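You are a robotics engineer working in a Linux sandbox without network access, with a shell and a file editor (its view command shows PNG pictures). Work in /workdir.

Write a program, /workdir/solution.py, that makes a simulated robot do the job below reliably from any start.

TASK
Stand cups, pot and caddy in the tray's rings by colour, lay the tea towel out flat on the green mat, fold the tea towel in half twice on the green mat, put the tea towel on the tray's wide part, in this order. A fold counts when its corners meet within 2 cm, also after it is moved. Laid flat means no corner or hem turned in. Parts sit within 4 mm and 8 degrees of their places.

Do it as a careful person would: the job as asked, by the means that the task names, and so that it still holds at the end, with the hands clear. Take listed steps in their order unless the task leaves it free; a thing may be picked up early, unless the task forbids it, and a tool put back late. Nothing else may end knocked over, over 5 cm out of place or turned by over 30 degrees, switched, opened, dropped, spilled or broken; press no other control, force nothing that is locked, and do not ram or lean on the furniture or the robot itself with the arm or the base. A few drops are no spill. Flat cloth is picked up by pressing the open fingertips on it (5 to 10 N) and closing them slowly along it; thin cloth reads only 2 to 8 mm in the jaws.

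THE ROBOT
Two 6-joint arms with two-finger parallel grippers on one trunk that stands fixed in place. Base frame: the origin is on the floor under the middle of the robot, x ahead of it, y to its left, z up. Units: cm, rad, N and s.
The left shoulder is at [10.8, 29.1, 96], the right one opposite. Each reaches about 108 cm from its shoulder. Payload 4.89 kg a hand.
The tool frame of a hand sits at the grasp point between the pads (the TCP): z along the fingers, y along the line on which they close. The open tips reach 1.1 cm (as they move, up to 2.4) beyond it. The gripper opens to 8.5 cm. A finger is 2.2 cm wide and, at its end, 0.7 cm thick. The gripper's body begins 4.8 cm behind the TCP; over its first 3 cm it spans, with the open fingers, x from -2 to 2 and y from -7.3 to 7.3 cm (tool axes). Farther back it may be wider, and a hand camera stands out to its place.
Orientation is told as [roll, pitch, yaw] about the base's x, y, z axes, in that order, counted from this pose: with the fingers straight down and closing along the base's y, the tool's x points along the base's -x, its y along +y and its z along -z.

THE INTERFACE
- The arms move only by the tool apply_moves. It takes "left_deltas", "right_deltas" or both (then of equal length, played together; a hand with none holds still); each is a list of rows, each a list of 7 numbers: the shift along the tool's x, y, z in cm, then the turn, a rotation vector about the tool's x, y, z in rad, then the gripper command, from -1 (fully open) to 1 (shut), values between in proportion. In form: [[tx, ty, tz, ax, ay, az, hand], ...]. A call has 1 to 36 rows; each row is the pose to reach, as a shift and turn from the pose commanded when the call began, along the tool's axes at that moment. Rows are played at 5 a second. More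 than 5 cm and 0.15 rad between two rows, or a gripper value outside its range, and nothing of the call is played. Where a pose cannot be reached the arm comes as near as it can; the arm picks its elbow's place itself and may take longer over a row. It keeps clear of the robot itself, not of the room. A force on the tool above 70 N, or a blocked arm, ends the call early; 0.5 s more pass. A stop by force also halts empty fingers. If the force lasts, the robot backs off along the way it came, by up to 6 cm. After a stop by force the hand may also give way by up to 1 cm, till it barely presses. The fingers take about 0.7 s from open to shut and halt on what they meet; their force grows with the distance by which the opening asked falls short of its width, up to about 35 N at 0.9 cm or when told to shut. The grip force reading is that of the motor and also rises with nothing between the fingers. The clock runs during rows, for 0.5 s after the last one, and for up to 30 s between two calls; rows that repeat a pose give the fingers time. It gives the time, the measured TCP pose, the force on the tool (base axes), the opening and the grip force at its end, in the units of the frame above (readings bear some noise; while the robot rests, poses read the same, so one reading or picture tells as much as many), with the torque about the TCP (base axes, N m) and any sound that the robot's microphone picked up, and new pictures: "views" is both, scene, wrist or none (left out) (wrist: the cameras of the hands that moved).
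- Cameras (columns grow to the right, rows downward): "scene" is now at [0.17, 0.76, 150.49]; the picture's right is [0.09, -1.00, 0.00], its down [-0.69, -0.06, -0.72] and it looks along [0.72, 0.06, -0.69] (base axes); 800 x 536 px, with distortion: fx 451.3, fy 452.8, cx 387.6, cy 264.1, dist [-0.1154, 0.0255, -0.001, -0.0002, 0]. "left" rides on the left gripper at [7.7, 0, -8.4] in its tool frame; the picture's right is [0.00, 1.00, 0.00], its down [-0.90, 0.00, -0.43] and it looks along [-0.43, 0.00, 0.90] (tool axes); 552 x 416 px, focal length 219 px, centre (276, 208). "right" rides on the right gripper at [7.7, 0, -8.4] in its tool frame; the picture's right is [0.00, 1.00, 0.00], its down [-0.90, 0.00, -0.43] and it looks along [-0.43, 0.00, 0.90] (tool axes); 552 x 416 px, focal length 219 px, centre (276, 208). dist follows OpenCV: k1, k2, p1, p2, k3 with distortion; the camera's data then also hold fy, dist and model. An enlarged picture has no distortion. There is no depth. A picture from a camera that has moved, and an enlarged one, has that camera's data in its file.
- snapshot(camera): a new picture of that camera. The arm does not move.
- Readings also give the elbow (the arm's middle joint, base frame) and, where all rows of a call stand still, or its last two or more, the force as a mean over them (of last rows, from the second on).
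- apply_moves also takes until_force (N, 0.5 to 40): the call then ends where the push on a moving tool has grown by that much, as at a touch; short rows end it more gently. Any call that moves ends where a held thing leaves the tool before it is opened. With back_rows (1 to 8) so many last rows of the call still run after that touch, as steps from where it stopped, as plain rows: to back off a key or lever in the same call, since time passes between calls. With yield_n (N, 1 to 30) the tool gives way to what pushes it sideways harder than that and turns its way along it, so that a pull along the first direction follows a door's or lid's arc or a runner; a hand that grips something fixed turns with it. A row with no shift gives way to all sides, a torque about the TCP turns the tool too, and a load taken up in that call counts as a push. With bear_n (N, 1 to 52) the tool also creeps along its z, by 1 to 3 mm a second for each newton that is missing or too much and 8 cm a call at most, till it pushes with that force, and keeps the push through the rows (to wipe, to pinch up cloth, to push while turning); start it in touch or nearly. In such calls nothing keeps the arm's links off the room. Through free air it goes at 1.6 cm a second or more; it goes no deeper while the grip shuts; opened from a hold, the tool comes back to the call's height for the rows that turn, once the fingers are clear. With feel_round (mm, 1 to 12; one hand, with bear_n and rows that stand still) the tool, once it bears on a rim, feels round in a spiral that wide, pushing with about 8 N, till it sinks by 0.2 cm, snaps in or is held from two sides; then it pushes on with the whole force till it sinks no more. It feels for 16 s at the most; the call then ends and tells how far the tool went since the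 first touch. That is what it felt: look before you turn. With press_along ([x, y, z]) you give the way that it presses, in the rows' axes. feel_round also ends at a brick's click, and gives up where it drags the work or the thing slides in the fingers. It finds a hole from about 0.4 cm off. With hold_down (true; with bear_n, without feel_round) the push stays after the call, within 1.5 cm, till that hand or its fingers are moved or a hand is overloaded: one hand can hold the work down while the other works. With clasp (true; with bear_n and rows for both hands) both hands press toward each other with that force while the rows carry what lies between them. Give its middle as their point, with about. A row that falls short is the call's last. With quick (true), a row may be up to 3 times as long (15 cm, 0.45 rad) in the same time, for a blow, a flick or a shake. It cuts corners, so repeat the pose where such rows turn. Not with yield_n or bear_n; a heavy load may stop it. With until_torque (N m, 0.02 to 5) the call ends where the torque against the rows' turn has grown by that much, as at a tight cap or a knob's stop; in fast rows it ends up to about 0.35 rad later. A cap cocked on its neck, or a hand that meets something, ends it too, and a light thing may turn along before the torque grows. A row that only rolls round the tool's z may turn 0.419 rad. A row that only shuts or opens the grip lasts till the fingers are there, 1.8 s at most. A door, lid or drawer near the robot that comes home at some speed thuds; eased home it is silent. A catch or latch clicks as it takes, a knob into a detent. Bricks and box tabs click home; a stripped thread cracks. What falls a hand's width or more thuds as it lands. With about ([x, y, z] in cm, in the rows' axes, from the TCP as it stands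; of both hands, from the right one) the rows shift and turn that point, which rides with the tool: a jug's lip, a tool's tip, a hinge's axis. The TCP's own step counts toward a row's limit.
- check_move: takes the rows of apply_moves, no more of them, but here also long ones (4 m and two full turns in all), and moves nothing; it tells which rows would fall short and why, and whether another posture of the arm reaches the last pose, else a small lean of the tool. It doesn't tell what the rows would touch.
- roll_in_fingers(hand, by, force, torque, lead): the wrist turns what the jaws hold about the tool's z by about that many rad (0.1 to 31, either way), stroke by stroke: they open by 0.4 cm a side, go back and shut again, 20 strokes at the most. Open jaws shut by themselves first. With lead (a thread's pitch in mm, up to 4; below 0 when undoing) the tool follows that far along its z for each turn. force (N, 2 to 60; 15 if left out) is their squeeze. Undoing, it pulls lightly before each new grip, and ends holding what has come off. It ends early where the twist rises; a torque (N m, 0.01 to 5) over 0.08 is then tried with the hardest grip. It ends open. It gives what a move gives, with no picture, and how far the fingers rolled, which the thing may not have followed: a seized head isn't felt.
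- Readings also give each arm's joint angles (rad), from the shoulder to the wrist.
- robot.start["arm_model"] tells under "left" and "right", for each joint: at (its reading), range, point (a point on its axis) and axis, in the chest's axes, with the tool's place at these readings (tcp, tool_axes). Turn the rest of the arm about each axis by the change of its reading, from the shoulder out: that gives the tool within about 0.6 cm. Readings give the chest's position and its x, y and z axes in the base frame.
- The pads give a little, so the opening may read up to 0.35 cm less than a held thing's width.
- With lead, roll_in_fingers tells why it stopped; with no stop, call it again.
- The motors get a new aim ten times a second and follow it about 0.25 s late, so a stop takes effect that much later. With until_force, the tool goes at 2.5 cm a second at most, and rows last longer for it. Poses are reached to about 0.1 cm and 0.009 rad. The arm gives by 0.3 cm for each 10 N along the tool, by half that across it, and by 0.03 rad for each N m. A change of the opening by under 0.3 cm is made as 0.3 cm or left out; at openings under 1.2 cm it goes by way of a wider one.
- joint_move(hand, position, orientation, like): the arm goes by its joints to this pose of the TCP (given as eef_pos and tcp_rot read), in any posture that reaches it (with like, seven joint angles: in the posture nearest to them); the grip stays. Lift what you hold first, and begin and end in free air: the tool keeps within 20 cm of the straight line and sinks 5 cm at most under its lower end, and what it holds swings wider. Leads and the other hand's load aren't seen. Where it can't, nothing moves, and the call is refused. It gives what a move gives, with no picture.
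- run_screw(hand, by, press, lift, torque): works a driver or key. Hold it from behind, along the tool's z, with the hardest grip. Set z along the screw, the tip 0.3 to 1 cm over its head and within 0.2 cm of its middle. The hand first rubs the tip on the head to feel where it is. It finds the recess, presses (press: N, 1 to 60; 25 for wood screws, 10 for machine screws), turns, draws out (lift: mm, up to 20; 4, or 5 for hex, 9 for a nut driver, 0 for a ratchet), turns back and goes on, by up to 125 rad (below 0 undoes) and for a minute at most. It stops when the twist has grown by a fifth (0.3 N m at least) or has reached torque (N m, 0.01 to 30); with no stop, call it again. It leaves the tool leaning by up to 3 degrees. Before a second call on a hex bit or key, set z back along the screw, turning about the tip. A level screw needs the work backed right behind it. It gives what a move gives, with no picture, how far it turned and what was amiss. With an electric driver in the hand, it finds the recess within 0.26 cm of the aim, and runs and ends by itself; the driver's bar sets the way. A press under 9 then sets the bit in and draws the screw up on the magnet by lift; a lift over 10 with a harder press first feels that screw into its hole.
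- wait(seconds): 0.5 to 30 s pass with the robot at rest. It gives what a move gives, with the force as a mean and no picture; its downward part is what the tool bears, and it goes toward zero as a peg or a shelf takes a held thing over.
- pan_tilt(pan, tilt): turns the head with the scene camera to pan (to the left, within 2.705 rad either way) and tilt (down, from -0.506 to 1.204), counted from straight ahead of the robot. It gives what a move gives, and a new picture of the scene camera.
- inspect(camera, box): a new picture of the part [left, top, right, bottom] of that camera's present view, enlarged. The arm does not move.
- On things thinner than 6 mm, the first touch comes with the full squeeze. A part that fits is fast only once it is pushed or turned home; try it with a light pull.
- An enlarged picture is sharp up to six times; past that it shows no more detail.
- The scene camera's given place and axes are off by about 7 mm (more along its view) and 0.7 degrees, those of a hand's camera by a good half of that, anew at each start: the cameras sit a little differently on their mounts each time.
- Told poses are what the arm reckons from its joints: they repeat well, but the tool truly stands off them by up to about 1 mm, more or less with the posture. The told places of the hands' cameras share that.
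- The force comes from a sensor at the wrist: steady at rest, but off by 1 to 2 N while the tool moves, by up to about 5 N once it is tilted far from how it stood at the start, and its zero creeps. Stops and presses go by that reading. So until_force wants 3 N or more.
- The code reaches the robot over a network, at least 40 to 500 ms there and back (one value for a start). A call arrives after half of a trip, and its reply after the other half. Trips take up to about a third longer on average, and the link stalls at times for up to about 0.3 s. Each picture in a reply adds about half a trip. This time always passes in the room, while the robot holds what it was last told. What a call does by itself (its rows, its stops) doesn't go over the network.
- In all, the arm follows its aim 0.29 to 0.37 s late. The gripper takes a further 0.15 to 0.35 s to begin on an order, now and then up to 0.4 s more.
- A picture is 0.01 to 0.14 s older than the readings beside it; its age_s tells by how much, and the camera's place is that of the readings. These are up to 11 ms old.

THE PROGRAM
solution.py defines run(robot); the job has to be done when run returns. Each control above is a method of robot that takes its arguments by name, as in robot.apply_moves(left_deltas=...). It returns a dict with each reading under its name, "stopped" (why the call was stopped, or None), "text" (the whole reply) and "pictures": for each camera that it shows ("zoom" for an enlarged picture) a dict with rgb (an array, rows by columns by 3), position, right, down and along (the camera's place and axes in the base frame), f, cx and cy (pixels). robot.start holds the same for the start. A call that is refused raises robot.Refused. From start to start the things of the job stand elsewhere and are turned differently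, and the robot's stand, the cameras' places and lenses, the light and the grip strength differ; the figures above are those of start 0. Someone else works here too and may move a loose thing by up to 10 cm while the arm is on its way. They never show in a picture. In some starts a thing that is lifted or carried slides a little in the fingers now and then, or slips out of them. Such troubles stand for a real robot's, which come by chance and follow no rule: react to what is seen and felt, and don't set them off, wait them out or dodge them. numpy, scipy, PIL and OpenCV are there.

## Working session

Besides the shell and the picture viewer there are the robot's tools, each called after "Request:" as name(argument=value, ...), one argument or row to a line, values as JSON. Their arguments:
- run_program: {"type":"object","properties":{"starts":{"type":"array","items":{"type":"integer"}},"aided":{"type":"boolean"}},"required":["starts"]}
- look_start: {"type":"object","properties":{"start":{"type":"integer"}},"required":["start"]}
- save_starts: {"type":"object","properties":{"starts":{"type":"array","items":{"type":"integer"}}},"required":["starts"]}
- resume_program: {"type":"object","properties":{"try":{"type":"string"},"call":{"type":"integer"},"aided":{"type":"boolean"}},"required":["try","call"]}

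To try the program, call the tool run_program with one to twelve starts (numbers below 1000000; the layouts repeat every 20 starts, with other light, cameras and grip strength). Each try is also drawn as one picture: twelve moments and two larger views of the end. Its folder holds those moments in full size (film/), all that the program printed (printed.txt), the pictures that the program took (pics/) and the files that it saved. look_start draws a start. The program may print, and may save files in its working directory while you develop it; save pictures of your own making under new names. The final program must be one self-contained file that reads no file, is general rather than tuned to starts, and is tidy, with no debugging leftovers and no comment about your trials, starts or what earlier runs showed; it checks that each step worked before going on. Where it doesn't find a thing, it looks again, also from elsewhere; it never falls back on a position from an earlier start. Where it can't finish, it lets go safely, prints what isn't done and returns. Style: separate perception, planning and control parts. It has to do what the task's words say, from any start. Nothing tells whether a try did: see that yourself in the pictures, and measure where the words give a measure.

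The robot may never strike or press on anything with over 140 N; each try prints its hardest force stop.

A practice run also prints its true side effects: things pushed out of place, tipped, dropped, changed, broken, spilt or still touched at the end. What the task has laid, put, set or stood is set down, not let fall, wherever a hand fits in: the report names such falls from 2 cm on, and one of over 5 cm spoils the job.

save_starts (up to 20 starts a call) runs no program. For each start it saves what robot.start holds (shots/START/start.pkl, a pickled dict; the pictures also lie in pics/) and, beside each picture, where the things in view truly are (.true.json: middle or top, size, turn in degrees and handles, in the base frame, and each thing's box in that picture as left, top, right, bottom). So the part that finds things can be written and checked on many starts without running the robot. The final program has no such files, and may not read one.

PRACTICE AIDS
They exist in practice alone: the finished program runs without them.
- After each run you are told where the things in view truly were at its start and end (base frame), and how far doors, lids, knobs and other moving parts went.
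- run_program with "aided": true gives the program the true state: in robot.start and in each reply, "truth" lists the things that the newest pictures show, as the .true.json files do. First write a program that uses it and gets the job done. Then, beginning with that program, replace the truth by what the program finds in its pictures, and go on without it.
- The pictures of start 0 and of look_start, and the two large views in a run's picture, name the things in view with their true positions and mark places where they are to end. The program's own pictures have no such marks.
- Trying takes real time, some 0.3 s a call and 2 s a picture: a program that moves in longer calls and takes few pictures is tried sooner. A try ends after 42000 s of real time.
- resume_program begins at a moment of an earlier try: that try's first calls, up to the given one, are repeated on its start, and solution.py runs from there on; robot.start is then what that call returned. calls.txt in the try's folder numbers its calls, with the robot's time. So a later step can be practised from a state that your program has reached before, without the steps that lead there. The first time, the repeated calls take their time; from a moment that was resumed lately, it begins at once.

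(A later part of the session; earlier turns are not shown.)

```bash
cd /workdir; cat src/60_rig.py src/62_cloth.py src/70_table.py src/72_tea_set.py
```

```text
# ======================================================================================
# Control: arms, grippers and cameras
# ======================================================================================

BRISK, STEADY, GENTLE = 4.8, 3.0, 1.0
PARKED = {"left": Pose([48.0, 62.0, 104.0]), "right": Pose([50.0, -50.0, 104.0])}


class Rig:
    """The robot, commanded in poses of the base frame. Paces are in cm a row."""

    def __init__(self, robot):
        self.robot, self.reply = robot, robot.start
        self.arms = {hand: Arm(robot.start, hand) for hand in HANDS}
        self.asked = {hand: min(FULLY_OPEN, self.opening(hand)) for hand in HANDS}
        self.lenses = dict(robot.start["pictures"])
        self.mounts = {camera: np.zeros(6) for camera in self.lenses}
        self.whites = {camera: white_of(picture["rgb"]) for camera, picture in self.lenses.items()}

    def call(self, control, **arguments):
        try:
            return getattr(self.robot, control)(**arguments)
        except self.robot.Refused as refusal:
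            raise Trouble(f"{control} was refused ({refusal})") from None

    def pose(self, hand):
        return Pose.from_readings(self.reply[hand + "_eef_pos"], self.reply[hand + "_tcp_rot"],
                                  self.arms[hand].rough_yaw(self.reply[hand + "_joint angles"]))

    def opening(self, hand):
        return self.reply[hand + "_width"]

    def force(self, hand):
        return np.array(self.reply[hand + "_ft_force"], float)

    def tip(self, hand):
        return self.pose(hand).place_of(tip_reach(self.opening(hand)) * UP)

    @staticmethod
    def row(base, pose, opening):
        return [*map(float, (pose.position - base.position) @ base.axes),
                *map(float, Rotation.from_matrix(base.axes.T @ pose.axes).as_rotvec()),
                float(1 - 2 * opening / FULLY_OPEN)]

    def play(self, rows, **options):
        """Plays rows of poses, in as many calls as it takes; tells whether they all ran."""
        while any(rows.values()):
            bases = {hand: self.pose(hand) for hand in rows}
            count = min(len(list(itertools.takewhile(lambda pose: bases[hand].turn_to(pose) < 2.4,
                                                     rows[hand][:36]))) for hand in rows)
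            deltas = {hand + "_deltas": [self.row(bases[hand], pose, self.asked[hand])
                                         for pose in poses[:count]] for hand, poses in rows.items()}
            self.reply = self.call("apply_moves", **deltas, **options)
            if self.reply["stopped"]:
                return False
            for hand, poses in rows.items():
                if distance(self.pose(hand).position, poses[count - 1].position) > 1.5:
                    raise Trouble(f"the {hand} arm fell short of a pose")
            rows = {hand: poses[count:] for hand, poses in rows.items()}
        return True

    def move(self, paths, pace=BRISK):
        """Moves one hand or both together along lists of poses."""
        paths = {hand: [self.pose(hand), *map(self.arms[hand].eased, path)]
                 for hand, path in paths.items()}
        if paths and not self.play(path_rows(paths, pace)):
            raise Trouble(self.reply["stopped"])

    def go(self, hand, *poses, pace=BRISK):
        self.move({hand: poses}, pace)

    def go_until_touch(self, hand, *poses, pace, force=4.0):
        """Moves along poses; tells whether the hand met something on the way."""
        return not self.play(path_rows({hand: [self.pose(hand), *poses]}, pace), until_force=force)

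    def feel_for_hole(self, hand):
        """Presses what the hand holds down and feels round until it sinks."""
        pose = self.pose(hand)
        self.play({hand: [pose] * 2}, bear_n=8.0, feel_round=5.0,
                  press_along=[*map(float, -UP @ pose.axes)])

    def preset(self, hands, opening):
        """Asks for an opening that the jaws take during the next move."""
        self.asked.update({hand: opening for hand in hands})

    def grip(self, hands, opening):
        """Sets the opening of the hands' jaws and waits for them."""
        self.preset(hands, opening)
        self.play({hand: [self.pose(hand)] for hand in hands})

    def sweep_jaws(self, hands, opening, press, lead):
        """Takes the jaws to an opening slowly and with their tips pressing down.

        With a lead other than zero, only the finger on that side moves over the ground.
        """
        for _ in range(3):
            count = round(max(abs(self.opening(hand) - opening) for hand in hands) / 0.45) + 1
            deltas = {}
            for hand in hands:
                base, first = self.pose(hand), min(self.opening(hand), FULLY_OPEN)
                steps = [first] * (5 if opening else 2) + [*np.linspace(first, opening, count), opening]
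                deltas[hand + "_deltas"] = [
                    self.row(base, base.shifted(at_height(lead, 0.0) * (max(step, 0.9) - first) / 2),
                             step * (step > 1.25)) for step in steps]
            self.reply = self.call("apply_moves", **deltas, bear_n=press)
            if not self.reply["stopped"]:
                break
        self.preset(hands, opening)

    def rise(self, hands, z, pace=STEADY):
        """Lifts the hands that are lower than z straight up to that height."""
        poses = {hand: self.pose(hand) for hand in hands}
        self.move({hand: [pose.raised_to(z)] for hand, pose in poses.items()
                   if pose.position[2] < z - 1}, pace)

    def park(self, hands):
        self.move({hand: [PARKED[hand]] for hand in hands})

    def turn_head(self, pan, tilt):
        self.reply = self.call("pan_tilt", pan=pan, tilt=tilt)
        self.lenses["scene"] = self.reply["pictures"]["scene"]

    def picture(self, camera, framing=None):
        """A new picture; enlarged round the points of framing, if they are given."""
        if framing is None:
            return self.call("snapshot", camera=camera)["pictures"][camera]
        lens = self.lenses[camera]
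        if camera in HANDS:
            pose = self.pose(camera)
            axes = zip(("right", "down", "along"), CAMERA_AXES @ pose.axes.T)
            lens = dict(lens, position=pose.place_of(CAMERA_PLACE), **dict(axes))
        pixels = View(lens, self.mounts[camera]).project(framing)[0]
        size = np.array(lens["rgb"].shape[1::-1])
        half = size / 2 * np.clip((np.ptp(pixels, axis=0) / size).max(), 0.17, 0.98)
        middle = np.clip((pixels.min(axis=0) + pixels.max(axis=0)) / 2, half, size - half)
        box = [int(round(value)) for value in (*(middle - half), *(middle + half))]
        return self.call("inspect", camera=camera, box=box)["pictures"]["zoom"]

    def look(self, camera, framing=None):
        return View(self.picture(camera, framing), self.mounts[camera], self.whites[camera],
                    self.opening(camera) if camera in HANDS else None)


# ======================================================================================
# Control: pinching, stretching, sliding and letting go of cloth
# ======================================================================================

PINCH_PRESS, SLIDE_PRESS, SPREAD_PRESS = 8.0, 5.0, 4.0


def set_fingertips_down(rig, poses, clear_z):
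    """Brings the hands by way of a clear height to just above the poses."""
    rig.rise(poses, clear_z, BRISK)
    rig.move({hand: [pose.raised_to(clear_z), pose.shifted(3.5 * UP)]
              for hand, pose in poses.items()})
    rig.move({hand: [pose.shifted(0.4 * UP)] for hand, pose in poses.items()}, GENTLE)


def take_cloth(rig, pinches, clear_z, lead=(0.0, 0.0)):
    """Presses the open fingertips on the cloth, shuts them and checks that they hold it."""
    for hand, pinch in pinches.items():
        rig.preset([hand], pinch.opening)
    set_fingertips_down(rig, {hand: pinch.pose for hand, pinch in pinches.items()}, clear_z)
    rig.sweep_jaws(pinches, 0.0, PINCH_PRESS, lead)
    if not all(holds_cloth(rig, hand) for hand in pinches):
        raise Trouble("the fingers did not catch the towel")


def smooth_out(rig, hands, opening, clear_z, lead=(0.0, 0.0)):
    """Opens the jaws while their tips press on the cloth, which undoes the pinch's ridge."""
    rig.sweep_jaws(hands, opening, SPREAD_PRESS, lead)
    rig.rise(hands, clear_z)


def holds_cloth(rig, hand):
    return rig.asked[hand] == 0.0 and 0.06 < rig.opening(hand) < 1.8


def carry_cloth(rig, paths, pace):
    rig.move(paths, pace)
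    if not all(holds_cloth(rig, hand) for hand in paths):
        raise Trouble("the towel slipped out of the fingers")


def pull_taut(rig):
    """Moves the hands apart along y until the cloth between them is taut; returns its span."""
    def span():
        return rig.tip("left")[1] - rig.tip("right")[1]

    shift = at_height(LEFTWARD * max(math.hypot(TOWEL_LENGTH, TOWEL_WIDTH) - span(), 0.0) / 2, 0.0)
    paths = {hand: [rig.pose(hand), rig.pose(hand).shifted(SIDE[hand] * shift)] for hand in HANDS}
    rig.play(path_rows(paths, 0.3), until_force=3.0)
    if not all(holds_cloth(rig, hand) for hand in HANDS):
        raise Trouble("the towel slipped out of the fingers")
    return span()


def slide_cloth(rig, slides, clear_z, pace=GENTLE):
    """Presses the open fingertips on the cloth at the first poses and slides it to the last."""
    rig.preset(slides, PINCH_OPENINGS[1])
    set_fingertips_down(rig, {hand: first for hand, (first, _) in slides.items()}, clear_z)
    rows = path_rows({hand: [first.shifted(0.4 * UP), last.shifted(0.4 * UP)]
                      for hand, (first, last) in slides.items()}, pace)
    rig.play({hand: [rig.pose(hand)] * 3 + poses for hand, poses in rows.items()}, bear_n=SLIDE_PRESS)
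    rig.rise(slides, clear_z)


def release_cloth(rig, hands, clear_z):
    """Opens the jaws and draws the fingers back along themselves, then up."""
    rig.grip(hands, 2.8)
    rig.move({hand: [pose.shifted(-5.0 * pose.axes[:, 2])]
              for hand in hands for pose in [rig.pose(hand)]}, 2.0)
    rig.rise(hands, clear_z, BRISK)


# ======================================================================================
# The job: getting to know the table
# ======================================================================================

@dataclass
class Table:
    z: float
    mat: Rectangle

    @property
    def clear_z(self):
        """The height at which a hand passes over everything on the table."""
        return self.z + 13.0

    @property
    def near_x(self):
        return self.mat.centre[0] - self.mat.width / 2

    @property
    def left_y(self):
        return self.mat.centre[1] + self.mat.length / 2

    @property
    def tray_side(self):
        """The corners of the region that holds the tray, the things and the heaped towel."""
        return self.mat.centre + (-32.0, 0.0), self.mat.centre + (32.0, 75.0)


def locate_mat(rig, variant):
    """The table with its rough height, and the head's view of it."""
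    place = ((60.0, -15.0), (68.0, -35.0), (62.0, 0.0))[variant % 3]
    rig.move({"left": [PARKED["left"]], "right": [Pose(at_height(place, 108.0))]})
    from_hand = rig.look("right")
    rig.park(HANDS)
    if variant:
        rig.turn_head(0.15 * (-1) ** variant, 0.8)
    from_head = rig.look("scene")
    z = guess_table_height(from_head, from_hand)
    mat = z and find_mat(from_head, z)
    if not mat:
        raise Trouble("the green mat was not found")
    return Table(z, mat), from_head


def touch_table(rig, table):
    """The table's exact height, felt with the fingertips on the mat."""
    def tip_at(z):
        return Pose.placing(tip_reach(3.0) * UP, at_height(table.mat.point(-0.3, 0.4), z), 0.0, (0, 0))

    rig.preset(["right"], 3.0)
    rig.go("right", tip_at(table.z + 15), tip_at(table.z + 7))
    if not rig.go_until_touch("right", tip_at(table.z - 7), pace=0.4):
        raise Trouble("the table was not felt under the mat")
    z = rig.tip("right")[2]
    rig.rise(["right"], z + 15)
    return z


def calibrate_cameras(rig, table, variant):
    """Finds each camera's colour cast and true mounting; returns the mat's exact outline."""
    targets = {"right": table.mat.point(-0.4, 0.45), "left": table.mat.point(0.75, 0.4)}
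    pictures = {hand: [] for hand in targets}
    rig.preset(HANDS, FULLY_OPEN)
    for standoff, yaw, tilt in ((36, 1.1, -0.15), (30, 0.4, 0.4), (44, 0.0, 0.0), (38, -1.1, -0.1)):
        rig.move({hand: [rig.arms[hand].viewpoint(at_height(target, table.z), standoff + 2 * variant,
                                                  yaw, tilt)] for hand, target in targets.items()})
        for hand in targets:
            pictures[hand].append(rig.picture(hand))
    rig.park(HANDS)
    pictures["scene"] = [rig.picture("scene", at_height(table.mat.corners(3.0), table.z))]
    mat = table.mat
    for camera, shots in pictures.items():
        opening = FULLY_OPEN if camera in HANDS else None
        white = table_white([View(shot, opening=opening) for shot in shots], mat, table.z)
        mount, mat, misfit = calibrate_mount(shots, white, opening, mat, table.z)
        if misfit > 1.0:
            raise Trouble(f"the {camera} camera does not show the mat's edges clearly")
        rig.whites[camera], rig.mounts[camera] = white, mount
    return mat


def measure_table(rig):
    """Finds the table and the mat and calibrates the cameras; from other places if need be."""
    for variant in range(4):
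        try:
            table, view = locate_mat(rig, variant)
            table.z = touch_table(rig, table)
            table.mat = find_mat(view, table.z) or table.mat
            table.mat = calibrate_cameras(rig, table, variant)
            return table
        except Trouble as trouble:
            print(f"Looking again: {trouble}.")
            rig.rise(HANDS, PARKED["right"].position[2])
    raise Trouble("the table and the mat could not be measured")


# ======================================================================================
# The job: cups, pot and caddy into their rings
# ======================================================================================

@dataclass
class TeaSet:
    """The tray, the kind that each ring is meant for, and the things that were found."""
    tray: Tray
    kinds: list
    things: list
    towel_spots: np.ndarray

    def seated(self, ring):
        return next((thing for thing in self.things if thing.kind is self.kinds[ring]
                     and distance(thing.foot[:2], self.tray.seat(ring)[:2]) < 0.45), None)

    @property
    def loose(self):
        seated = [self.seated(ring) for ring in range(4)]
        return [thing for thing in self.things if thing not in seated]

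    def obstacles_for(self, thing):
        return Obstacles(self.tray, [other for other in self.things if other is not thing],
                         self.towel_spots)


def view_tray_side(rig, table, variant):
    """Views of the tray's side of the table from the head and from two places of the left hand."""
    low, high = table.tray_side
    middle = at_height([(low[0] + high[0]) / 2, table.left_y + 12], table.z)
    swing = 0.35 * (0, 1, -1)[variant % 3]
    rig.park(["left"])
    views = [rig.look("scene", at_height(list(itertools.product(
        (low[0] + 4, high[0] - 2), (table.left_y - 12, table.left_y + 42))), table.z))]
    for aside, yaw in ((8.0, swing - 0.5), (-8.0, swing + 0.5)):
        rig.go("left", rig.arms["left"].viewpoint(middle + (0, aside, 0), 38.0, yaw, 0.15))
        views.append(rig.look("left"))
    return views


def survey_tea_set(rig, table, variant, known=None):
    """Finds the tray and the things. Rings that things hide keep the kinds known before."""
    views = view_tray_side(rig, table, variant)
    tray, fit = refine_tray(views, known.tray, known.things) if known else (None, 0.0)
    tray = tray if fit > 0.5 else find_tray(views, *table.tray_side, table.z)
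    kinds = tray and (known.kinds if known else ring_kinds(views, tray))
    if not kinds:
        raise Trouble("the tray and its rings were not found")
    return TeaSet(tray, kinds, find_things(views, *table.tray_side, tray),
                  stripe_spots(views[0], *table.tray_side, table.z + 2.0))


def holds_thing(rig, kind):
    return rig.asked["left"] + 0.15 < rig.opening("left") < 2 * kind.radius + 0.2


def pick_up(rig, thing, grasp, table):
    """Looks at the thing from close by, grips it and lifts it to the carrying height."""
    width, rise = 2 * thing.kind.radius, (table.z + CARRY_HEIGHT - thing.foot[2]) * UP
    rig.preset(["left"], width + PICK_GAP)
    rig.go("left", grasp.pose(thing.foot + rise))
    view = rig.look("left")
    seen = refine_thing([view], thing, 1.0)
    if seen.score < 0.25 or colour_share([view], thing.kind, seen.foot[None])[0] < 0.15:
        raise Trouble(f"the {thing.kind.name} is no longer where it was")
    thing.foot = seen.foot
    if rig.go_until_touch("left", grasp.pose(thing.foot + 5.0 * UP), grasp.pose(thing.foot),
                          pace=0.5, force=6.0):
        raise Trouble(f"the fingers met something above the {thing.kind.name}")
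    rig.grip(["left"], width - SQUEEZE)
    if not holds_thing(rig, thing.kind):
        raise Trouble(f"the {thing.kind.name} is not between the fingers")
    rig.go("left", grasp.pose(thing.foot + rise), pace=2.0)


def sight_ring(rig, tea_set, thing, grasp):
    """Updates the tray's pose from the hand's camera; returns the held foot in tool axes."""
    view, pose = rig.look("left"), rig.pose("left")
    meant = Thing(thing.kind, pose.place_of(grasp.foot_in_hand))
    held = refine_thing([view], meant, 1.3, np.array([pose.axes[:, 1], UP]))
    held = held if held.score > 0.5 else meant
    others = [other for other in tea_set.things if other is not thing]
    tray, fit = refine_tray([view], tea_set.tray, others + [held], reach=0.6)
    if fit < 0.35:
        raise Trouble("the tray is no longer where it was")
    tea_set.tray = tray
    return (held.foot - pose.position) @ pose.axes


def lower_into_ring(rig, tea_set, thing, ring, grasp):
    """Steers the held thing over its ring by sight and lowers it till it stands on the floor."""
    def over_seat(height):
        return grasp.holding(in_hand, tea_set.tray.seat(ring) + height * UP)

    def on_floor():
        return rig.pose("left").place_of(in_hand)[2] < tea_set.tray.floor_z + 0.35

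    in_hand = grasp.foot_in_hand
    rig.go("left", over_seat(CARRY_HEIGHT - Tray.FLOOR), pace=STEADY)
    in_hand = sight_ring(rig, tea_set, thing, grasp)
    for _ in range(2):
        rig.go("left", over_seat(1.9), pace=1.5)
        in_hand = sight_ring(rig, tea_set, thing, grasp)
        rig.go_until_touch("left", over_seat(1.3), over_seat(-0.7), pace=0.2)
        if not on_floor():
            rig.feel_for_hole("left")
        if on_floor() and holds_thing(rig, thing.kind):
            return tea_set.tray.seat(ring)
    raise Trouble(f"the {thing.kind.name} does not go into its ring")


def let_go_of(rig, kind):
    rig.grip(["left"], 2 * kind.radius + RELEASE_GAP)
    rig.go("left", rig.pose("left").shifted((CARRY_HEIGHT - Tray.FLOOR) * UP), pace=2.0)


def put_back(rig, thing, grasp, table):
    above = grasp.pose(at_height(thing.foot, table.z + CARRY_HEIGHT))
    rig.rise(["left"], above.position[2])
    rig.go("left", above, pace=STEADY)
    rig.go_until_touch("left", grasp.pose(thing.foot - 0.5 * UP), pace=0.4)
    let_go_of(rig, thing.kind)


def fill_ring(rig, table, tea_set, ring):
    """Brings the handiest loose thing of the ring's kind into the ring."""
    kind, arm = tea_set.kinds[ring], rig.arms["left"]
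    plans = [(*plan_carry(arm, thing, tea_set.tray.seat(ring), tea_set.obstacles_for(thing)), thing)
             for thing in tea_set.loose if thing.kind is kind]
    cost, at_pick, at_ring, thing = min(plans, key=lambda plan: plan[0], default=(math.inf,) * 4)
    if cost == math.inf:
        raise Trouble(f"no {kind.name} was found within reach")
    pick_up(rig, thing, at_pick, table)
    try:
        thing.foot = lower_into_ring(rig, tea_set, thing, ring, at_ring)
    except Trouble:
        if holds_thing(rig, kind):
            put_back(rig, thing, at_pick, table)
        raise
    let_go_of(rig, kind)


def seat_tea_set(rig, table, tea_set=None):
    """Fills the rings until a fresh look shows each thing in its own; returns that look."""
    for attempt in range(10):
        try:
            tea_set = survey_tea_set(rig, table, attempt, tea_set)
            empty = [ring for ring in ring_order(rig.arms["left"], tea_set.tray)
                     if not tea_set.seated(ring)]
            if not empty:
                return tea_set
            for ring in empty:
                fill_ring(rig, table, tea_set, ring)
        except Trouble as trouble:
            print(f"Looking again: {trouble}.")
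            rig.grip(["left"], min(max(rig.opening("left"), 2 * CUP.radius) + RELEASE_GAP, FULLY_OPEN))
        rig.rise(["left"], table.z + 22)
        rig.preset(["left"], FULLY_OPEN)
    raise Trouble("not all of the cups, pot and caddy could be stood in their rings")
```

```bash
cd /workdir; cat src/74_towel.py src/76_folds.py src/90_run.py; echo ------; cat exp/dev.py; echo ------; cat exp/y4.py
```

```text
# ======================================================================================
# The job: laying the towel out flat
# ======================================================================================

def flat_middle(table):
    """Where the spread towel's middle is meant to be: on the mat's near part, in easy reach."""
    return np.array([table.near_x + 4.0 + TOWEL_WIDTH / 2, table.mat.centre[1]])


def look_at_mat(rig, table):
    """The towel as the right hand's camera sees it from above the mat."""
    middle = flat_middle(table) + 1.5 * AHEAD
    rig.move({"left": [Pose([table.near_x + 5.0, table.left_y + 22.0, table.z + 24.0], -0.6)],
              "right": [rig.arms["right"].viewpoint(at_height(middle, table.z), 52.0)]})
    frame = Rectangle(middle + 2.0 * AHEAD, LEFTWARD, table.mat.length + 4, 48.0)
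    view = rig.look("right", at_height(frame.corners(), table.z))
    return TowelView(view, table.mat, table.z, is_green)


def draw_out(rig, table, hand, pinch):
    """Lifts the pinched towel till it hangs freely and draws it out across the mat."""
    other = HANDS[1 - HANDS.index(hand)]
    hang = math.hypot(TOWEL_LENGTH, TOWEL_WIDTH) - 3.0
    travel = hang + (7.0 if hand == "left" else 0.0)  # the table is free only on the tray's side
    last = np.array([table.near_x + 7.0, table.mat.centre[1] - SIDE[hand] * 20.5])
    turned = turn_between(pinch.ridge, TRAIL[hand])
    rig.rise([other], table.z + 20, BRISK)
    rig.go(other, PARKED[other])
    carry_cloth(rig, {hand: [
        pinch.at(pinch.spot, table.z + 12), pinch.at(pinch.spot, table.z + hang + 1, turned / 2),
        *(pinch.at(last + (travel - gone) * TRAIL[hand], table.z + height, turned)
          for gone, height in laying_track(hang - 1.0, travel, 1.6))]}, 4.0)
    release_cloth(rig, [hand], table.clear_z)


def fetch_towel(rig, table, tea_set, misses):
    """Brings the towel from the tray's side of the table onto the mat."""
    rig.park(HANDS)
    spots = stripe_spots(rig.look("scene"), *table.tray_side, table.z + 2.0)
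    middle = spots.mean(axis=0) if len(spots) > 3 else np.mean(table.tray_side, axis=0)
    for standoff in (46.0, 30.0):
        rig.go("left", rig.arms["left"].viewpoint(at_height(middle, table.z), standoff, 0.0, -0.2))
        spots = stripe_spots(rig.look("left"), middle - 30, middle + 30, table.z + 1.0, 0.25)
        if len(spots) < 40:
            raise Trouble("the towel was not found")
        middle = spots[spots[:, 1] > np.median(spots[:, 1])].mean(axis=0)
    pinch = plan_fetch(rig.arms["left"], spots, tea_set.obstacles_for(None), misses)
    if pinch is None:
        raise Trouble("the fingers cannot get at the towel")
    misses.places.append(pinch.spot)
    take_cloth(rig, {"left": pinch}, table.clear_z)
    draw_out(rig, table, "left", pinch)


def spread_out(rig, table, pinches, way):
    """Lifts the towel with both hands, pulls it taut and lays it out.

    Returns the way it went, or None if it turned out to be held by its diagonal. Then it is laid
    toward the robot, with its tips drawn in so that they stay on the mat.
    """
    take_cloth(rig, pinches, table.clear_z)
    hold, hang, travel, middle = Hold(pinches), TOWEL_WIDTH - 3.4, 38.0, flat_middle(table)
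    hold.span -= 1.5
    carry_cloth(rig, hold.paths(hold.lifting(middle, math.pi / 2, table.z, hang + 2.8)), 4.0)
    hold.span = pull_taut(rig) - 0.5
    by_diagonal = hold.span > TOWEL_LENGTH
    way = -AHEAD if by_diagonal else way
    stations = [(middle + (gone - travel + 16.0) * way, table.z + height, math.pi / 2)
                for gone, height in laying_track(hang, travel, 2.0, 16.0)]
    carry_cloth(rig, hold.paths(stations[:1]), STEADY)
    carry_cloth(rig, hold.paths(stations[1:]), STEADY)
    if by_diagonal:
        hold.span = TOWEL_LENGTH - 1.0
        carry_cloth(rig, hold.paths(stations[-1:]), GENTLE)
    release_cloth(rig, HANDS, table.clear_z)
    return None if by_diagonal else way


def slide_into_place(rig, table, towel, way, least):
    """Slides the towel over the mat, which also rolls out a trailing hem that is turned under."""
    goal = flat_middle(table) + TOWEL_WIDTH / 2 * way
    slide_cloth(rig, plan_slide(rig.arms, towel, way, goal[0], least, table.z), table.clear_z)


def flat_outline(towel, table, leeway):
    """The towel's outline if it lies open and handy on the mat, with nothing turned in."""
    if towel.area < 0.95 * TOWEL_AREA:
        return None
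    outline = towel.quadrangle
    lacking = max(TOWEL_WIDTH - outline.depths.min(), TOWEL_LENGTH - outline.breadths.min(),
                  outline.misfit(towel.outline))
    handy = (unit(outline.point(0, 1) - outline.point(0, -1))[1] > 0.94
             and outline.point(0, 0)[0] < flat_middle(table)[0] + 6.0)
    return outline if lacking < leeway and handy else None


def open_further(rig, table, towel, misses, ways):
    """Takes the towel on the mat by two tips if two are far enough apart, else by one.

    Returns the way in which both hands laid it out by a hem, if they did. `ways` lists that for
    the lifts so far; what has been tried several times over makes way for something else.
    """
    repeated = [way for way in ways[-2:] if way is not None]
    pinches, way = plan_spread(rig.arms, towel, table.z, misses, sum(repeated, np.zeros(2)) / 3)
    if pinches and (towel.is_open or len(ways) % 6 != 5):
        misses.places += [pinch.spot for pinch in pinches.values()]
        return spread_out(rig, table, pinches, way)
    lift = plan_lift(rig.arms, towel, table.z, misses)
    if lift is None:
        raise Trouble("no tip of the towel is within reach")
    hand, pinch = lift
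    misses.places.append(pinch.spot)
    take_cloth(rig, {hand: pinch}, table.clear_z)
    draw_out(rig, table, hand, pinch)
    return None


def free_hands(rig, table):
    """After a mishap: lets go of the towel, laying it down first if a hand has it in the air."""
    aloft = [hand for hand in HANDS if holds_cloth(rig, hand) and rig.tip(hand)[2] > table.z + 4][:1]
    release_cloth(rig, [hand for hand in HANDS if hand not in aloft and (
        holds_cloth(rig, hand) or rig.tip(hand)[2] < table.z + 6)], table.clear_z)
    for hand in aloft:
        pinch = Pinch(rig.arms[hand], rig.tip(hand)[:2], TRAIL[hand], 0.0, rig.pose(hand))
        try:
            draw_out(rig, table, hand, pinch)
        except Trouble:
            release_cloth(rig, [hand], table.clear_z)


def lay_flat(rig, table, tea_set):
    """Works on the towel until a fresh look shows it flat and square; returns its outline."""
    misses, ways, slides, pulls = Misses(), [], [], 0
    for _ in range(50):
        try:
            towel = look_at_mat(rig, table)
            outline = flat_outline(towel, table, 0.9 if len(ways) < 8 else 1.3)
            if outline and (outline.skew < 0.6 or pulls == 4):
                return outline
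            if outline:
                pulls += 1
                slide_cloth(rig, plan_squaring(rig.arms, outline, table.z), table.clear_z, 0.25)
            elif towel.area < 120:
                fetch_towel(rig, table, tea_set, misses)
            elif slides and towel.area > (0.7 if len(slides) == 3 else 0.87) * TOWEL_AREA:
                slide_into_place(rig, table, towel, slides.pop(0), 6.5)
            else:
                slides, pulls = [], 0
                ways.append(open_further(rig, table, towel, misses, ways))
                slides = [] if ways[-1] is None else [-ways[-1], ways[-1], -ways[-1]]
            misses = Misses()
        except Trouble as trouble:
            print(f"Looking again: {trouble}.")
            free_hands(rig, table)
    raise Trouble("the towel could not be laid flat")


# ======================================================================================
# The job: folding the towel and putting it on the tray
# ======================================================================================

FOLD_Y, LEANS = -8.0, [0.6, 0.6]


def check_folded(towel, length, width, leeway):
    """Makes sure that a folded towel's outline is that of layers which lie on each other."""
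    if towel.area < 0.7 * length * width:
        raise Trouble("the towel does not lie as it was folded")
    outline = towel.quadrangle
    shorter, longer = sorted((outline.depths, outline.breadths), key=sum)
    if max(*(longer - length), *(shorter - width), outline.misfit(towel.outline)) > leeway:
        raise Trouble("the folded towel's corners do not meet")


def fold_at(rig, table, pinches, last, way, bearing, hang, lean):
    """Lifts the towel by its pinched crease so that the halves hang together, and lays them out.

    The hands lean with the cloth: round a sharp bend at the fingers, the halves would shift.
    """
    hold, travel = Hold(pinches), hang + 10.5
    hold.span -= 0.2
    first = last - travel * way
    carry_cloth(rig, hold.paths(hold.lifting(first, bearing, table.z, hang + 2.8)), STEADY)
    carry_cloth(rig, hold.paths([
        (first + gone * way, table.z + height, bearing, -lean * min(gone / hang, 1.0) * way)
        for gone, height in laying_track(hang, travel, 1.0 + lean)[1:]]), 2.5)
    release_cloth(rig, HANDS, table.clear_z)


def fold_first(rig, table, flat):
    """Halves the towel's length; the crease ends on the left. Returns a new look at it."""
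    pinches = plan_crease(rig.arms, (flat.point(-1, 0), flat.point(1, 0)), table.z, 1)
    take_cloth(rig, pinches, table.clear_z)
    last = np.array([flat_middle(table)[0] - 1.5, min(FOLD_Y, table.left_y - 6.0)])  # both hands reach
    fold_at(rig, table, pinches, last, LEFTWARD, math.pi, TOWEL_LENGTH / 2 - 0.7, LEANS[0])
    towel = look_at_mat(rig, table)
    check_folded(towel, TOWEL_WIDTH, TOWEL_LENGTH / 2, 1.6)
    return towel


def pinch_both_layers(rig, table, towel):
    """Pinches the half-folded towel on its middle line, till the jaws read two folded layers."""
    for share in (0.25, 0.0, 0.5):
        (closed_end, open_end), offset = second_crease(towel)
        pinches = plan_crease(rig.arms, (closed_end, open_end + share * offset * AHEAD), table.z, 2)
        take_cloth(rig, pinches, table.clear_z)
        if all(0.3 < rig.opening(hand) < 0.8 for hand in HANDS):
            return pinches
        smooth_out(rig, HANDS, PINCH_OPENINGS[2], table.clear_z)
        towel = look_at_mat(rig, table)
        check_folded(towel, TOWEL_WIDTH, TOWEL_LENGTH / 2, 1.6)
    raise Trouble("the fingers do not get both layers of the towel")


def fold_second(rig, table, towel):
    """Halves the towel's width; the crease ends on the near side. Returns a new look at it."""
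    pinches = pinch_both_layers(rig, table, towel)
    last = np.array([table.near_x + 5.5, Hold(pinches).middle[1]])
    fold_at(rig, table, pinches, last, -AHEAD, math.pi / 2, TOWEL_WIDTH / 2 - 2.2, LEANS[1])
    towel = look_at_mat(rig, table)
    check_folded(towel, TOWEL_LENGTH / 2, TOWEL_WIDTH / 2, 2.2)
    return towel


def sight_tray(rig, table, tea_set):
    """Looks with the head whether the tray still stands where it did, and notes it if not."""
    view = rig.look("scene", at_height(tea_set.tray.footprint.corners(8.0), table.z))
    if refine_tray([view], tea_set.tray, tea_set.things)[1] < 0.35:
        tea_set.tray = find_tray([view], *table.tray_side, table.z) or tea_set.tray


def tow_onto_tray(rig, table, tea_set, packet):
    """Tows the folded towel by its closed end into the wide part and smooths the pinch out."""
    def tow(part):
        spare = opening / 2 * way_into(tea_set.tray)  # room for the move that opens the pinch
        carry_cloth(rig, {"left": [
            pinch.at(place + spare, z, bearing - angle_of(way)).shifted(-at_height(spare, 0.0))
            for place, z, bearing in towing_track(tea_set.tray, start, angle_of(way), lead)[part]]}, 2.5)

    way, opening = unit(packet.point(0, 1) - packet.point(0, -1)), PINCH_OPENINGS[4]
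    lead = packet.breadths.mean() / 2 - 2.0 - opening
    start = packet.point(0, 0) + lead * way
    pinch, _ = plan_pinch(rig.arms["left"], start + opening / 2 * way, -left_of(way), table.z + 0.3,
                          opening)
    if pinch is None:
        raise Trouble("the folded towel is out of reach")
    rig.park(["right"])
    sight_tray(rig, table, tea_set)
    take_cloth(rig, {"left": pinch}, table.clear_z, way)
    tow(slice(None, -10))
    sight_tray(rig, table, tea_set)
    tow(slice(-10, None))
    smooth_out(rig, ["left"], opening, table.clear_z, way_into(tea_set.tray))


def look_at_wide_part(rig, tray):
    place = tray.wide_part
    rig.go("left", rig.arms["left"].viewpoint(at_height(place.centre, tray.floor_z), 32.0))
    return TowelView(rig.look("left", at_height(place.corners(2.0), tray.floor_z)), place,
                     tray.floor_z, is_wood)


def fold_onto_tray(rig, table, tea_set):
    """Spreads, folds and moves the towel; begins anew if a fold or the move goes wrong."""
    for _ in range(4):
        flat = lay_flat(rig, table, tea_set)
        try:
            packet = fold_second(rig, table, fold_first(rig, table, flat))
            tow_onto_tray(rig, table, tea_set, packet.quadrangle)
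            check_folded(look_at_wide_part(rig, tea_set.tray), TOWEL_LENGTH / 2, TOWEL_WIDTH / 2, 3.0)
            return
        except Trouble as trouble:
            print(f"Beginning anew with the towel: {trouble}.")
            free_hands(rig, table)
    raise Trouble("the towel could not be folded and put on the tray")


# ======================================================================================
# The job as a whole
# ======================================================================================

def withdraw(rig):
    """Opens the jaws where they are and takes the hands up and away."""
    for hand in HANDS:
        try:
            if rig.asked[hand] < rig.opening(hand) - 0.07:
                rig.grip([hand], min(rig.opening(hand) + 2.0, FULLY_OPEN))
            rig.rise([hand], PARKED[hand].position[2] - 10.0)
            rig.park([hand])
        except Trouble as trouble:
            print(f"The {hand} hand could not be taken away: {trouble}.")


def run(robot):
    rig = Rig(robot)
    to_do = ["stand cups, pot and caddy in their rings",
             "spread the towel, fold it twice and put it on the tray",
             "make sure that cups, pot and caddy still stand in their rings"]
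    try:
        table = measure_table(rig)
        tea_set = seat_tea_set(rig, table)
        del to_do[0]
        fold_onto_tray(rig, table, tea_set)
        del to_do[0]
        seat_tea_set(rig, table, tea_set)
        print("Done.")
    except Trouble as trouble:
        print(f"Stopped: {trouble}. Not done: {'; '.join(to_do)}.")
    withdraw(rig)
------

# ---------------- development wrapper (not part of the final program) ----------------
import time as _time, pickle as _pickle, traceback as _tb, builtins as _b, os as _os
np.set_printoptions(precision=2, suppress=True, linewidth=200)
_LOG = open('log.txt', 'a'); _b.print('WALL', _time.strftime('%H:%M:%S'), file=_LOG); _T0 = _time.time(); TRUTH = {}; CAP = [6500]
START = int(_os.getcwd().split('start')[-1].split('_')[0]) if 'start' in _os.getcwd() else -1
def log(*a): _b.print(*a, file=_LOG, flush=True)
def print(*a): log('PRINT', *a); _b.print(*a)
class _Spy:
    def __init__(s, robot):
        s.r = robot; s.start = robot.start; s.Refused = robot.Refused; s.n = 0; s.pics = 0; s.note(robot.start)
    def note(s, reply):
        t = reply.get('truth')
        if t:
            TRUTH['all'] = t
            for x in t: TRUTH[x['name']] = x
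    def __getattr__(s, name):
        def call(**kw):
            if _time.time() - _T0 > CAP[0]: raise RuntimeError('dev time cap')
            s.n += 1; r = getattr(s.r, name)(**kw); s.note(r)
            if name in ('snapshot', 'inspect'):
                s.pics += 1; t = TRUTH.get('tea towel', {})
                log(f"{s.n:3d} pic {kw['camera']}", 'towel', t.get('own_corners'), t.get('lies_open'), t.get('top_z'))
            else:
                hs = [h for h in HANDS if h + '_deltas' in kw]
                n = len(kw[hs[0] + '_deltas']) if hs else 0
                log(f"{s.n:3d} real {_time.time()-_T0:4.0f} t {r['time']:5.1f} n{n}", *[f"{h[0]} {r[h+'_eef_pos']} {np.array(r[h+'_tcp_rot'])} F{r[h+'_ft_force']} w{r[h+'_width']} g{r[h+'_gripper_force']}" for h in hs],
                    (r['stopped'] or '')[:70], *[x[:150] for x in r['text'].split('\n') if 'reach' in x or 'short' in x or 'sound' in x])
            return r
        return call
def _traced(name, show):
    f = globals().get(name)
    if f is None: return
    def g(*a, **k):
        r = f(*a, **k)
        try: log('   >', name, show(r, *a))
        except Exception as e: log('   >', name, 'show failed', e)
        return r
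    globals()[name] = g
_NM = {'cup': 'small tea cup', 'pot': 'sugar pot', 'caddy': 'tea caddy'}
def _err(t):
    c = [x for x in TRUTH.get('all', []) if x['name'] == _NM[t.kind.name]]
    if not c: return ''
    x = min(c, key=lambda x: distance(x['centre'][:2], t.foot[:2]))
    return f"err {t.foot - np.r_[x['centre'][:2], x['foot_top_z'][0]]} tilt {x['tilt']}"
def _terr(t):
    x = TRUTH.get('tea tray')
    return x and f"err {t.centre - x['centre'][:2]} {math.degrees(wrap(t.yaw - math.radians(x['yaw']))):.1f}"
_depth = [0]
_traced('touch_table', lambda r, *a: r)
_traced('calibrate_mount', lambda r, *a: (r[0], r[1].centre, round(r[2], 2)))
_traced('survey_tea_set', lambda r, *a: [(t.kind.name, t.foot, round(t.score, 2), _err(t)) for t in r.things])
_traced('refine_tray', lambda r, *a: (r[0].centre, round(r[1], 2), _terr(r[0])))
_traced('plan_carry', lambda r, *a: r)
_rt = refine_thing
def refine_thing(views, *a, **k):
    r = _rt(views, *a, **k)
    if len(views) == 1: log('   > refine_thing', r.kind.name, r.foot, 'from', a[0].foot, round(r.score, 2), _err(r))
    return r
_P = lambda ps: ps and {h: p and (p.spot, 'yaw', round(p.pose.yaw, 2), 'lean', p.pose.lean, 'op', p.opening) for h, p in ps.items()}
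_traced('plan_spread', lambda r, *a: (_P(r[0]), r[1]))
_traced('plan_lift', lambda r, *a: r and _P({r[0]: r[1]}))
_traced('plan_fetch', lambda r, *a: _P({'left': r}))
_traced('plan_crease', lambda r, *a: _P(r))
_traced('plan_slide', lambda r, *a: {h: [p.position[:2] for p in v] for h, v in r.items()})
_traced('pull_taut', lambda r, *a: r)
_traced('second_crease', lambda r, *a: (r[0], round(r[1], 2)))
_traced('plan_squaring', lambda r, *a: {h: [p.position[:2] for p in v] for h, v in r.items()})
_N = [0]
def tc(): return np.array(TRUTH['tea towel']['own_corners'])[:, :2]
def _spread():
    if 'tea towel' not in TRUTH: return ''
    c = tc()
    return f"SPREAD {np.round([distance(c[i], c[j]) for i, j in ((0, 1), (2, 3), (0, 3), (1, 2), (0, 2), (1, 3))], 1)}"
def draw_towel(tw, k=1):
    im = np.clip(tw.top.rgb * tw.top.seen[..., None], 0, 255).astype(np.uint8).copy(); tips = tw.tips() if len(tw.outline) else []
    P = lambda p: tuple(int(round(v)) for v in ((p - tw.top.low) / tw.CELL)[::-1])
    for t in tips:
        c = (255, 0, 0) if t.likeness > .6 else (255, 160, 0)
        cv2.line(im, P(t.place), P(t.place + 3 * t.along), c, 1)
    if 'tea towel' in TRUTH:
        for c in tc(): cv2.circle(im, P(c), 2, (255, 0, 255), 1)
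    im = np.ascontiguousarray(im[::-1, ::-1]); H, W = im.shape[:2]
    for t in tips:
        x, y = P(t.place - 2 * unit(t.along + t.across)); cv2.putText(im, f"{t.likeness:.2f}".replace('0.', '.'), (W - x - 14, H - y + 4), 0, 0.4, (255, 255, 255))
    _N[0] += 1; cv2.putText(im, f"{START}/{_N[0]}", (4, 14), 0, 0.5, (255, 255, 0)); cv2.imwrite(f'top{_N[0]:02d}.png', im[:, :, ::-1])
    r = tw.quadrangle if len(tw.outline) and tw.area > 200 else None
    return f"top{_N[0]} area {tw.area:.0f} " + (f"{r.point(0, 0)} d{r.depths} b{r.breadths} skew {r.skew:.1f} dir {math.degrees(angle_of(r.point(0, 1) - r.point(0, -1))):.0f} mf {r.misfit(tw.outline):.1f} " if r else '') + _spread()
_traced('look_at_mat', lambda r, *a: draw_towel(r))
_traced('look_at_wide_part', lambda r, *a: draw_towel(r))
def _staged(name):
    f = globals().get(name)
    if f is None: return
    def g(*a, **k):
        log('STAGE', name, 'after call', a[0].robot.n)
        if name == 'fold_onto_tray': _keep(a[0], a[1], tea_set=_pack(a[2]))
        return f(*a, **k)
    globals()[name] = g
for _n in 'fold_onto_tray fetch_towel spread_out slide_into_place open_further fold_first fold_second tow_onto_tray free_hands seat_tea_set withdraw'.split(): _staged(_n)
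def _pack(ts): return dict(tray=ts.tray.__dict__, kinds=[k.name for k in ts.kinds], things=[(t.kind.name, t.foot) for t in ts.things], spots=ts.towel_spots)
def _unpack(d):
    K = {k.name: k for k in KINDS}
    return TeaSet(Tray(**d['tray']), [K[n] for n in d['kinds']], [Thing(K[n], f) for n, f in d['things']], d['spots'])
def _keep(rig, table, **more):
    _pickle.dump(dict(start={k: v for k, v in rig.robot.start.items() if k in ('arm_model', 'chest position', 'pictures')}, mounts=rig.mounts, whites=rig.whites, z=table.z, mat=table.mat.__dict__, **more), open('state.pkl', 'wb'))
def _restore(robot, folder):
    st = _pickle.load(open(f'/workdir/runs/{folder}/state.pkl', 'rb'))
    robot.start = dict(robot.start, **st['start']); rig = Rig(robot); rig.mounts, rig.whites = st['mounts'], st['whites']
    rig.asked = {h: (0.0 if rig.opening(h) < 1.5 else rig.opening(h)) for h in HANDS}
    return rig, Table(st['z'], Rectangle(**st['mat'])), st
#EXTRA#
_run = run
def run(robot):
    try: _run(_Spy(robot))
    except BaseException:
        log(_tb.format_exc()); _b.print('DEV-EXC', _tb.format_exc().splitlines()[-1]); raise SystemExit(1)
    log('END real', round(_time.time() - _T0))
------
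# repeated cycles with corner logging; variants by start
CAP[0] = 6000; ORDER = [21, 22, 24, 26, 29, 35, 40, 47, 51, 53, 56, 59]
V = ORDER.index(START) if START in ORDER else 0
F1_OPENING = (4.3, 6.0)[V % 2]; PINCH_OPENINGS[2] = (6.0, 6.0, 8.4)[V % 3]; LEANS[1] = (0.6, 0.95)[V // 6]
log('VARIANT', V, 'f1', F1_OPENING, 'f2', PINCH_OPENINGS[2], 'lean2', LEANS[1])
SNAP = [None]
def tlog(tag): log('TOWEL', tag, {k: v for k, v in TRUTH['tea towel'].items() if k not in ('name', 'box', 'own_corners')})
_lf = lay_flat
def lay_flat(rig, table, ts):
    SNAP[0] = False; r = _lf(rig, table, ts); SNAP[0] = True; log('FLAT', np.array(TRUTH['tea towel']['own_corners']).tolist()); tlog('flat'); return r
def snap(rig, tag):
    if not SNAP[0]: return
    tips = [rig.tip(h) for h in HANDS if rig.asked[h] == 0.0] or [rig.tip('left')]
    pts = np.array([t + d for t in tips for d in ((10, 12, 3), (-10, -12, 3))] + [at_height(t + d, 72.0) for t in tips for d in ((12, 14, 0), (-12, -14, 0))])
    rig.picture('scene', pts); log('SNAP', tag, np.array(TRUTH['tea towel']['own_corners']).tolist(), _spread(), [rig.opening(h) for h in HANDS], [np.round(t, 1).tolist() for t in tips])
def _snapped(name):
    f = globals()[name]
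    def g(rig, *a, **k):
        r = f(rig, *a, **k); snap(rig, name); return r
    globals()[name] = g
for _n in ('take_cloth', 'carry_cloth'): _snapped(_n)
_fh = free_hands
def free_hands(rig, table):
    SNAP[0] = False; _fh(rig, table)
_pc = plan_crease
def plan_crease(arms, ends, z, layers):
    PINCH_OPENINGS[1] = F1_OPENING
    try: return _pc(arms, ends, z, layers)
    finally: PINCH_OPENINGS[1] = 3.5
def worst():
    c = tc(); return max(distance(c[i], c[j]) for i, j in ((0, 1), (2, 3), (0, 3), (1, 2)))
def close_ups(rig, hand, z, yaw_out):
    c = at_height(tc().mean(axis=0), z)
    rig.picture(hand, c + square_of_shifts(5.0, 10.0)); log('CLOSE top', np.array(TRUTH['tea towel']['own_corners']).tolist())
    if yaw_out is not None:
        try:
            rig.go(hand, rig.arms[hand].viewpoint(c, 24.0, yaw_out, 0.75))
            rig.picture(hand, c + square_of_shifts(4.0, 8.0)); log('CLOSE side')
            rig.rise([hand], z + 25)
        except Trouble as t: log('no side view', t)
_f2 = fold_second
def fold_second(rig, table, towel):
    log('HALF', np.array(TRUTH['tea towel']['own_corners']).tolist()); tlog('half')
    r = _f2(rig, table, towel); log('PACKET', np.array(TRUTH['tea towel']['own_corners']).tolist(), _spread()); tlog('packet')
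    close_ups(rig, 'right', table.z + 0.3, 1.3 if V % 2 else None)
    if worst() > 3.0: raise Trouble('dev: bad packet')
    return r
_lw = look_at_wide_part
def look_at_wide_part(rig, tray):
    r = _lw(rig, tray); log('TRAY', np.array(TRUTH['tea towel']['own_corners']).tolist(), _spread(), tray.wide_part.centre, way_into(tray)); tlog('tray')
    close_ups(rig, 'left', tray.floor_z + 0.3, None)
    return r
_ft = fold_onto_tray
def fold_onto_tray(rig, table, ts):
    while True:
        try: _ft(rig, table, ts); log('CYCLE DONE', _spread())
        except Trouble as t: log('CYCLE FAILED', t)
        if _time.time() - _T0 > CAP[0] - 1900: return
```

```bash
cd /workdir; ls runs | tail -20; grep -h -E "VARIANT|PACKET|TRAY|HALF|CYCLE" runs/023_start*/log.txt | cut -c1-260
```

```text
022_start28
022_start29
022_start30
022_start32
022_start35
022_start37
023_start21
023_start22
023_start24
023_start26
023_start29
023_start35
023_start40
023_start47
023_start51
023_start53
023_start56
023_start59
024_start22
025_start24
VARIANT 0 f1 4.3 f2 6.0 lean2 0.6
VARIANT 1 f1 6.0 f2 6.0 lean2 0.6
    try: _ft(rig, table, ts); log('CYCLE DONE', _spread())
VARIANT 2 f1 4.3 f2 8.4 lean2 0.6
    try: _ft(rig, table, ts); log('CYCLE DONE', _spread())
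VARIANT 3 f1 6.0 f2 6.0 lean2 0.6
HALF [[60.2, -26.6, 72.2], [89.6, -26.5, 72.3], [90.2, -26.5, 72.1], [60.5, -26.2, 72.1]]
HALF [[60.4, -26.9, 72.3], [89.7, -26.5, 72.1], [90.0, -26.3, 72.1], [60.3, -26.5, 72.2]]
PACKET [[74.2, -27.0, 72.1], [74.7, -26.1, 72.5], [75.2, -26.6, 72.3], [74.9, -26.5, 72.1]] SPREAD [1.  0.3 0.9 0.7 1.1 0.4]
TRAY [[102.3, 18.4, 72.9], [103.5, 21.4, 73.1], [104.1, 21.2, 72.8], [103.1, 19.9, 72.8]] SPREAD [3.2 1.6 1.7 0.6 3.3 1.6] [95.96 31.14] [-0.02  1.  ]
CYCLE DONE SPREAD [3.2 1.6 1.7 0.6 3.3 1.6]
VARIANT 4 f1 4.3 f2 6.0 lean2 0.6
    try: _ft(rig, table, ts); log('CYCLE DONE', _spread())
VARIANT 5 f1 6.0 f2 8.4 lean2 0.6
HALF [[61.1, -26.9, 72.3], [88.9, -25.1, 72.4], [90.2, -26.2, 72.6], [60.8, -26.4, 72.1]]
    try: _ft(rig, table, ts); log('CYCLE DONE', _spread())
    r = _f2(rig, table, towel); log('PACKET', np.array(TRUTH['tea towel']['own_corners']).tolist(), _spread()); tlog('packet')
VARIANT 6 f1 4.3 f2 6.0 lean2 0.95
VARIANT 7 f1 6.0 f2 6.0 lean2 0.95
    try: _ft(rig, table, ts); log('CYCLE DONE', _spread())
VARIANT 8 f1 4.3 f2 8.4 lean2 0.95
HALF [[85.3, -28.1, 72.2], [56.0, -28.1, 72.2], [55.4, -27.7, 72.1], [84.9, -28.0, 72.1]]
PACKET [[70.1, -26.5, 72.5], [68.0, -27.5, 72.3], [70.6, -26.4, 72.1], [70.6, -27.5, 72.2]] SPREAD [2.3 1.1 1.1 2.8 0.5 2.6]
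TRAY [[105.1, 29.2, 73.0], [103.1, 26.5, 73.3], [105.5, 28.9, 72.7], [105.6, 28.1, 72.8]] SPREAD [3.4 0.8 1.2 3.4 0.5 3. ] [95.84 37.65] [-0.07  1.  ]
HALF [[85.5, -27.7, 72.1], [55.9, -28.1, 72.1], [55.8, -28.4, 73.0], [84.9, -27.9, 72.5]]
    try: _ft(rig, table, ts); log('CYCLE DONE', _spread())
    r = _f2(rig, table, towel); log('PACKET', np.array(TRUTH['tea towel']['own_corners']).tolist(), _spread()); tlog('packet')
VARIANT 9 f1 6.0 f2 6.0 lean2 0.95
HALF [[60.8, -26.7, 72.2], [89.9, -26.5, 72.1], [90.5, -26.3, 72.1], [60.8, -26.0, 72.1]]
    try: _ft(rig, table, ts); log('CYCLE DONE', _spread())
VARIANT 10 f1 4.3 f2 6.0 lean2 0.95
HALF [[55.8, -28.3, 72.3], [85.2, -28.1, 72.4], [85.6, -27.6, 72.4], [56.1, -28.0, 72.1]]
PACKET [[70.0, -27.9, 72.1], [70.4, -28.0, 72.4], [71.9, -26.7, 72.8], [71.9, -27.0, 72.1]] SPREAD [0.4 0.3 2.1 2.  2.2 1.8]
TRAY [[78.9, 38.0, 73.4], [80.8, 36.1, 73.1], [81.1, 34.8, 73.3], [79.5, 35.9, 72.8]] SPREAD [2.7 1.9 2.2 1.3 3.9 1.3] [93.09 39.86] [ 0.98 -0.18]
    try: _ft(rig, table, ts); log('CYCLE DONE', _spread())
VARIANT 11 f1 6.0 f2 8.4 lean2 0.95
HALF [[56.3, -27.8, 72.5], [85.6, -26.1, 72.3], [85.2, -26.1, 72.1], [55.8, -26.0, 72.1]]
PACKET [[68.0, -27.8, 72.1], [68.4, -28.3, 72.1], [69.4, -26.6, 72.3], [70.1, -25.0, 72.1]] SPREAD [0.6 1.7 3.5 2.  1.8 3.7]
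    try: _ft(rig, table, ts); log('CYCLE DONE', _spread())
```

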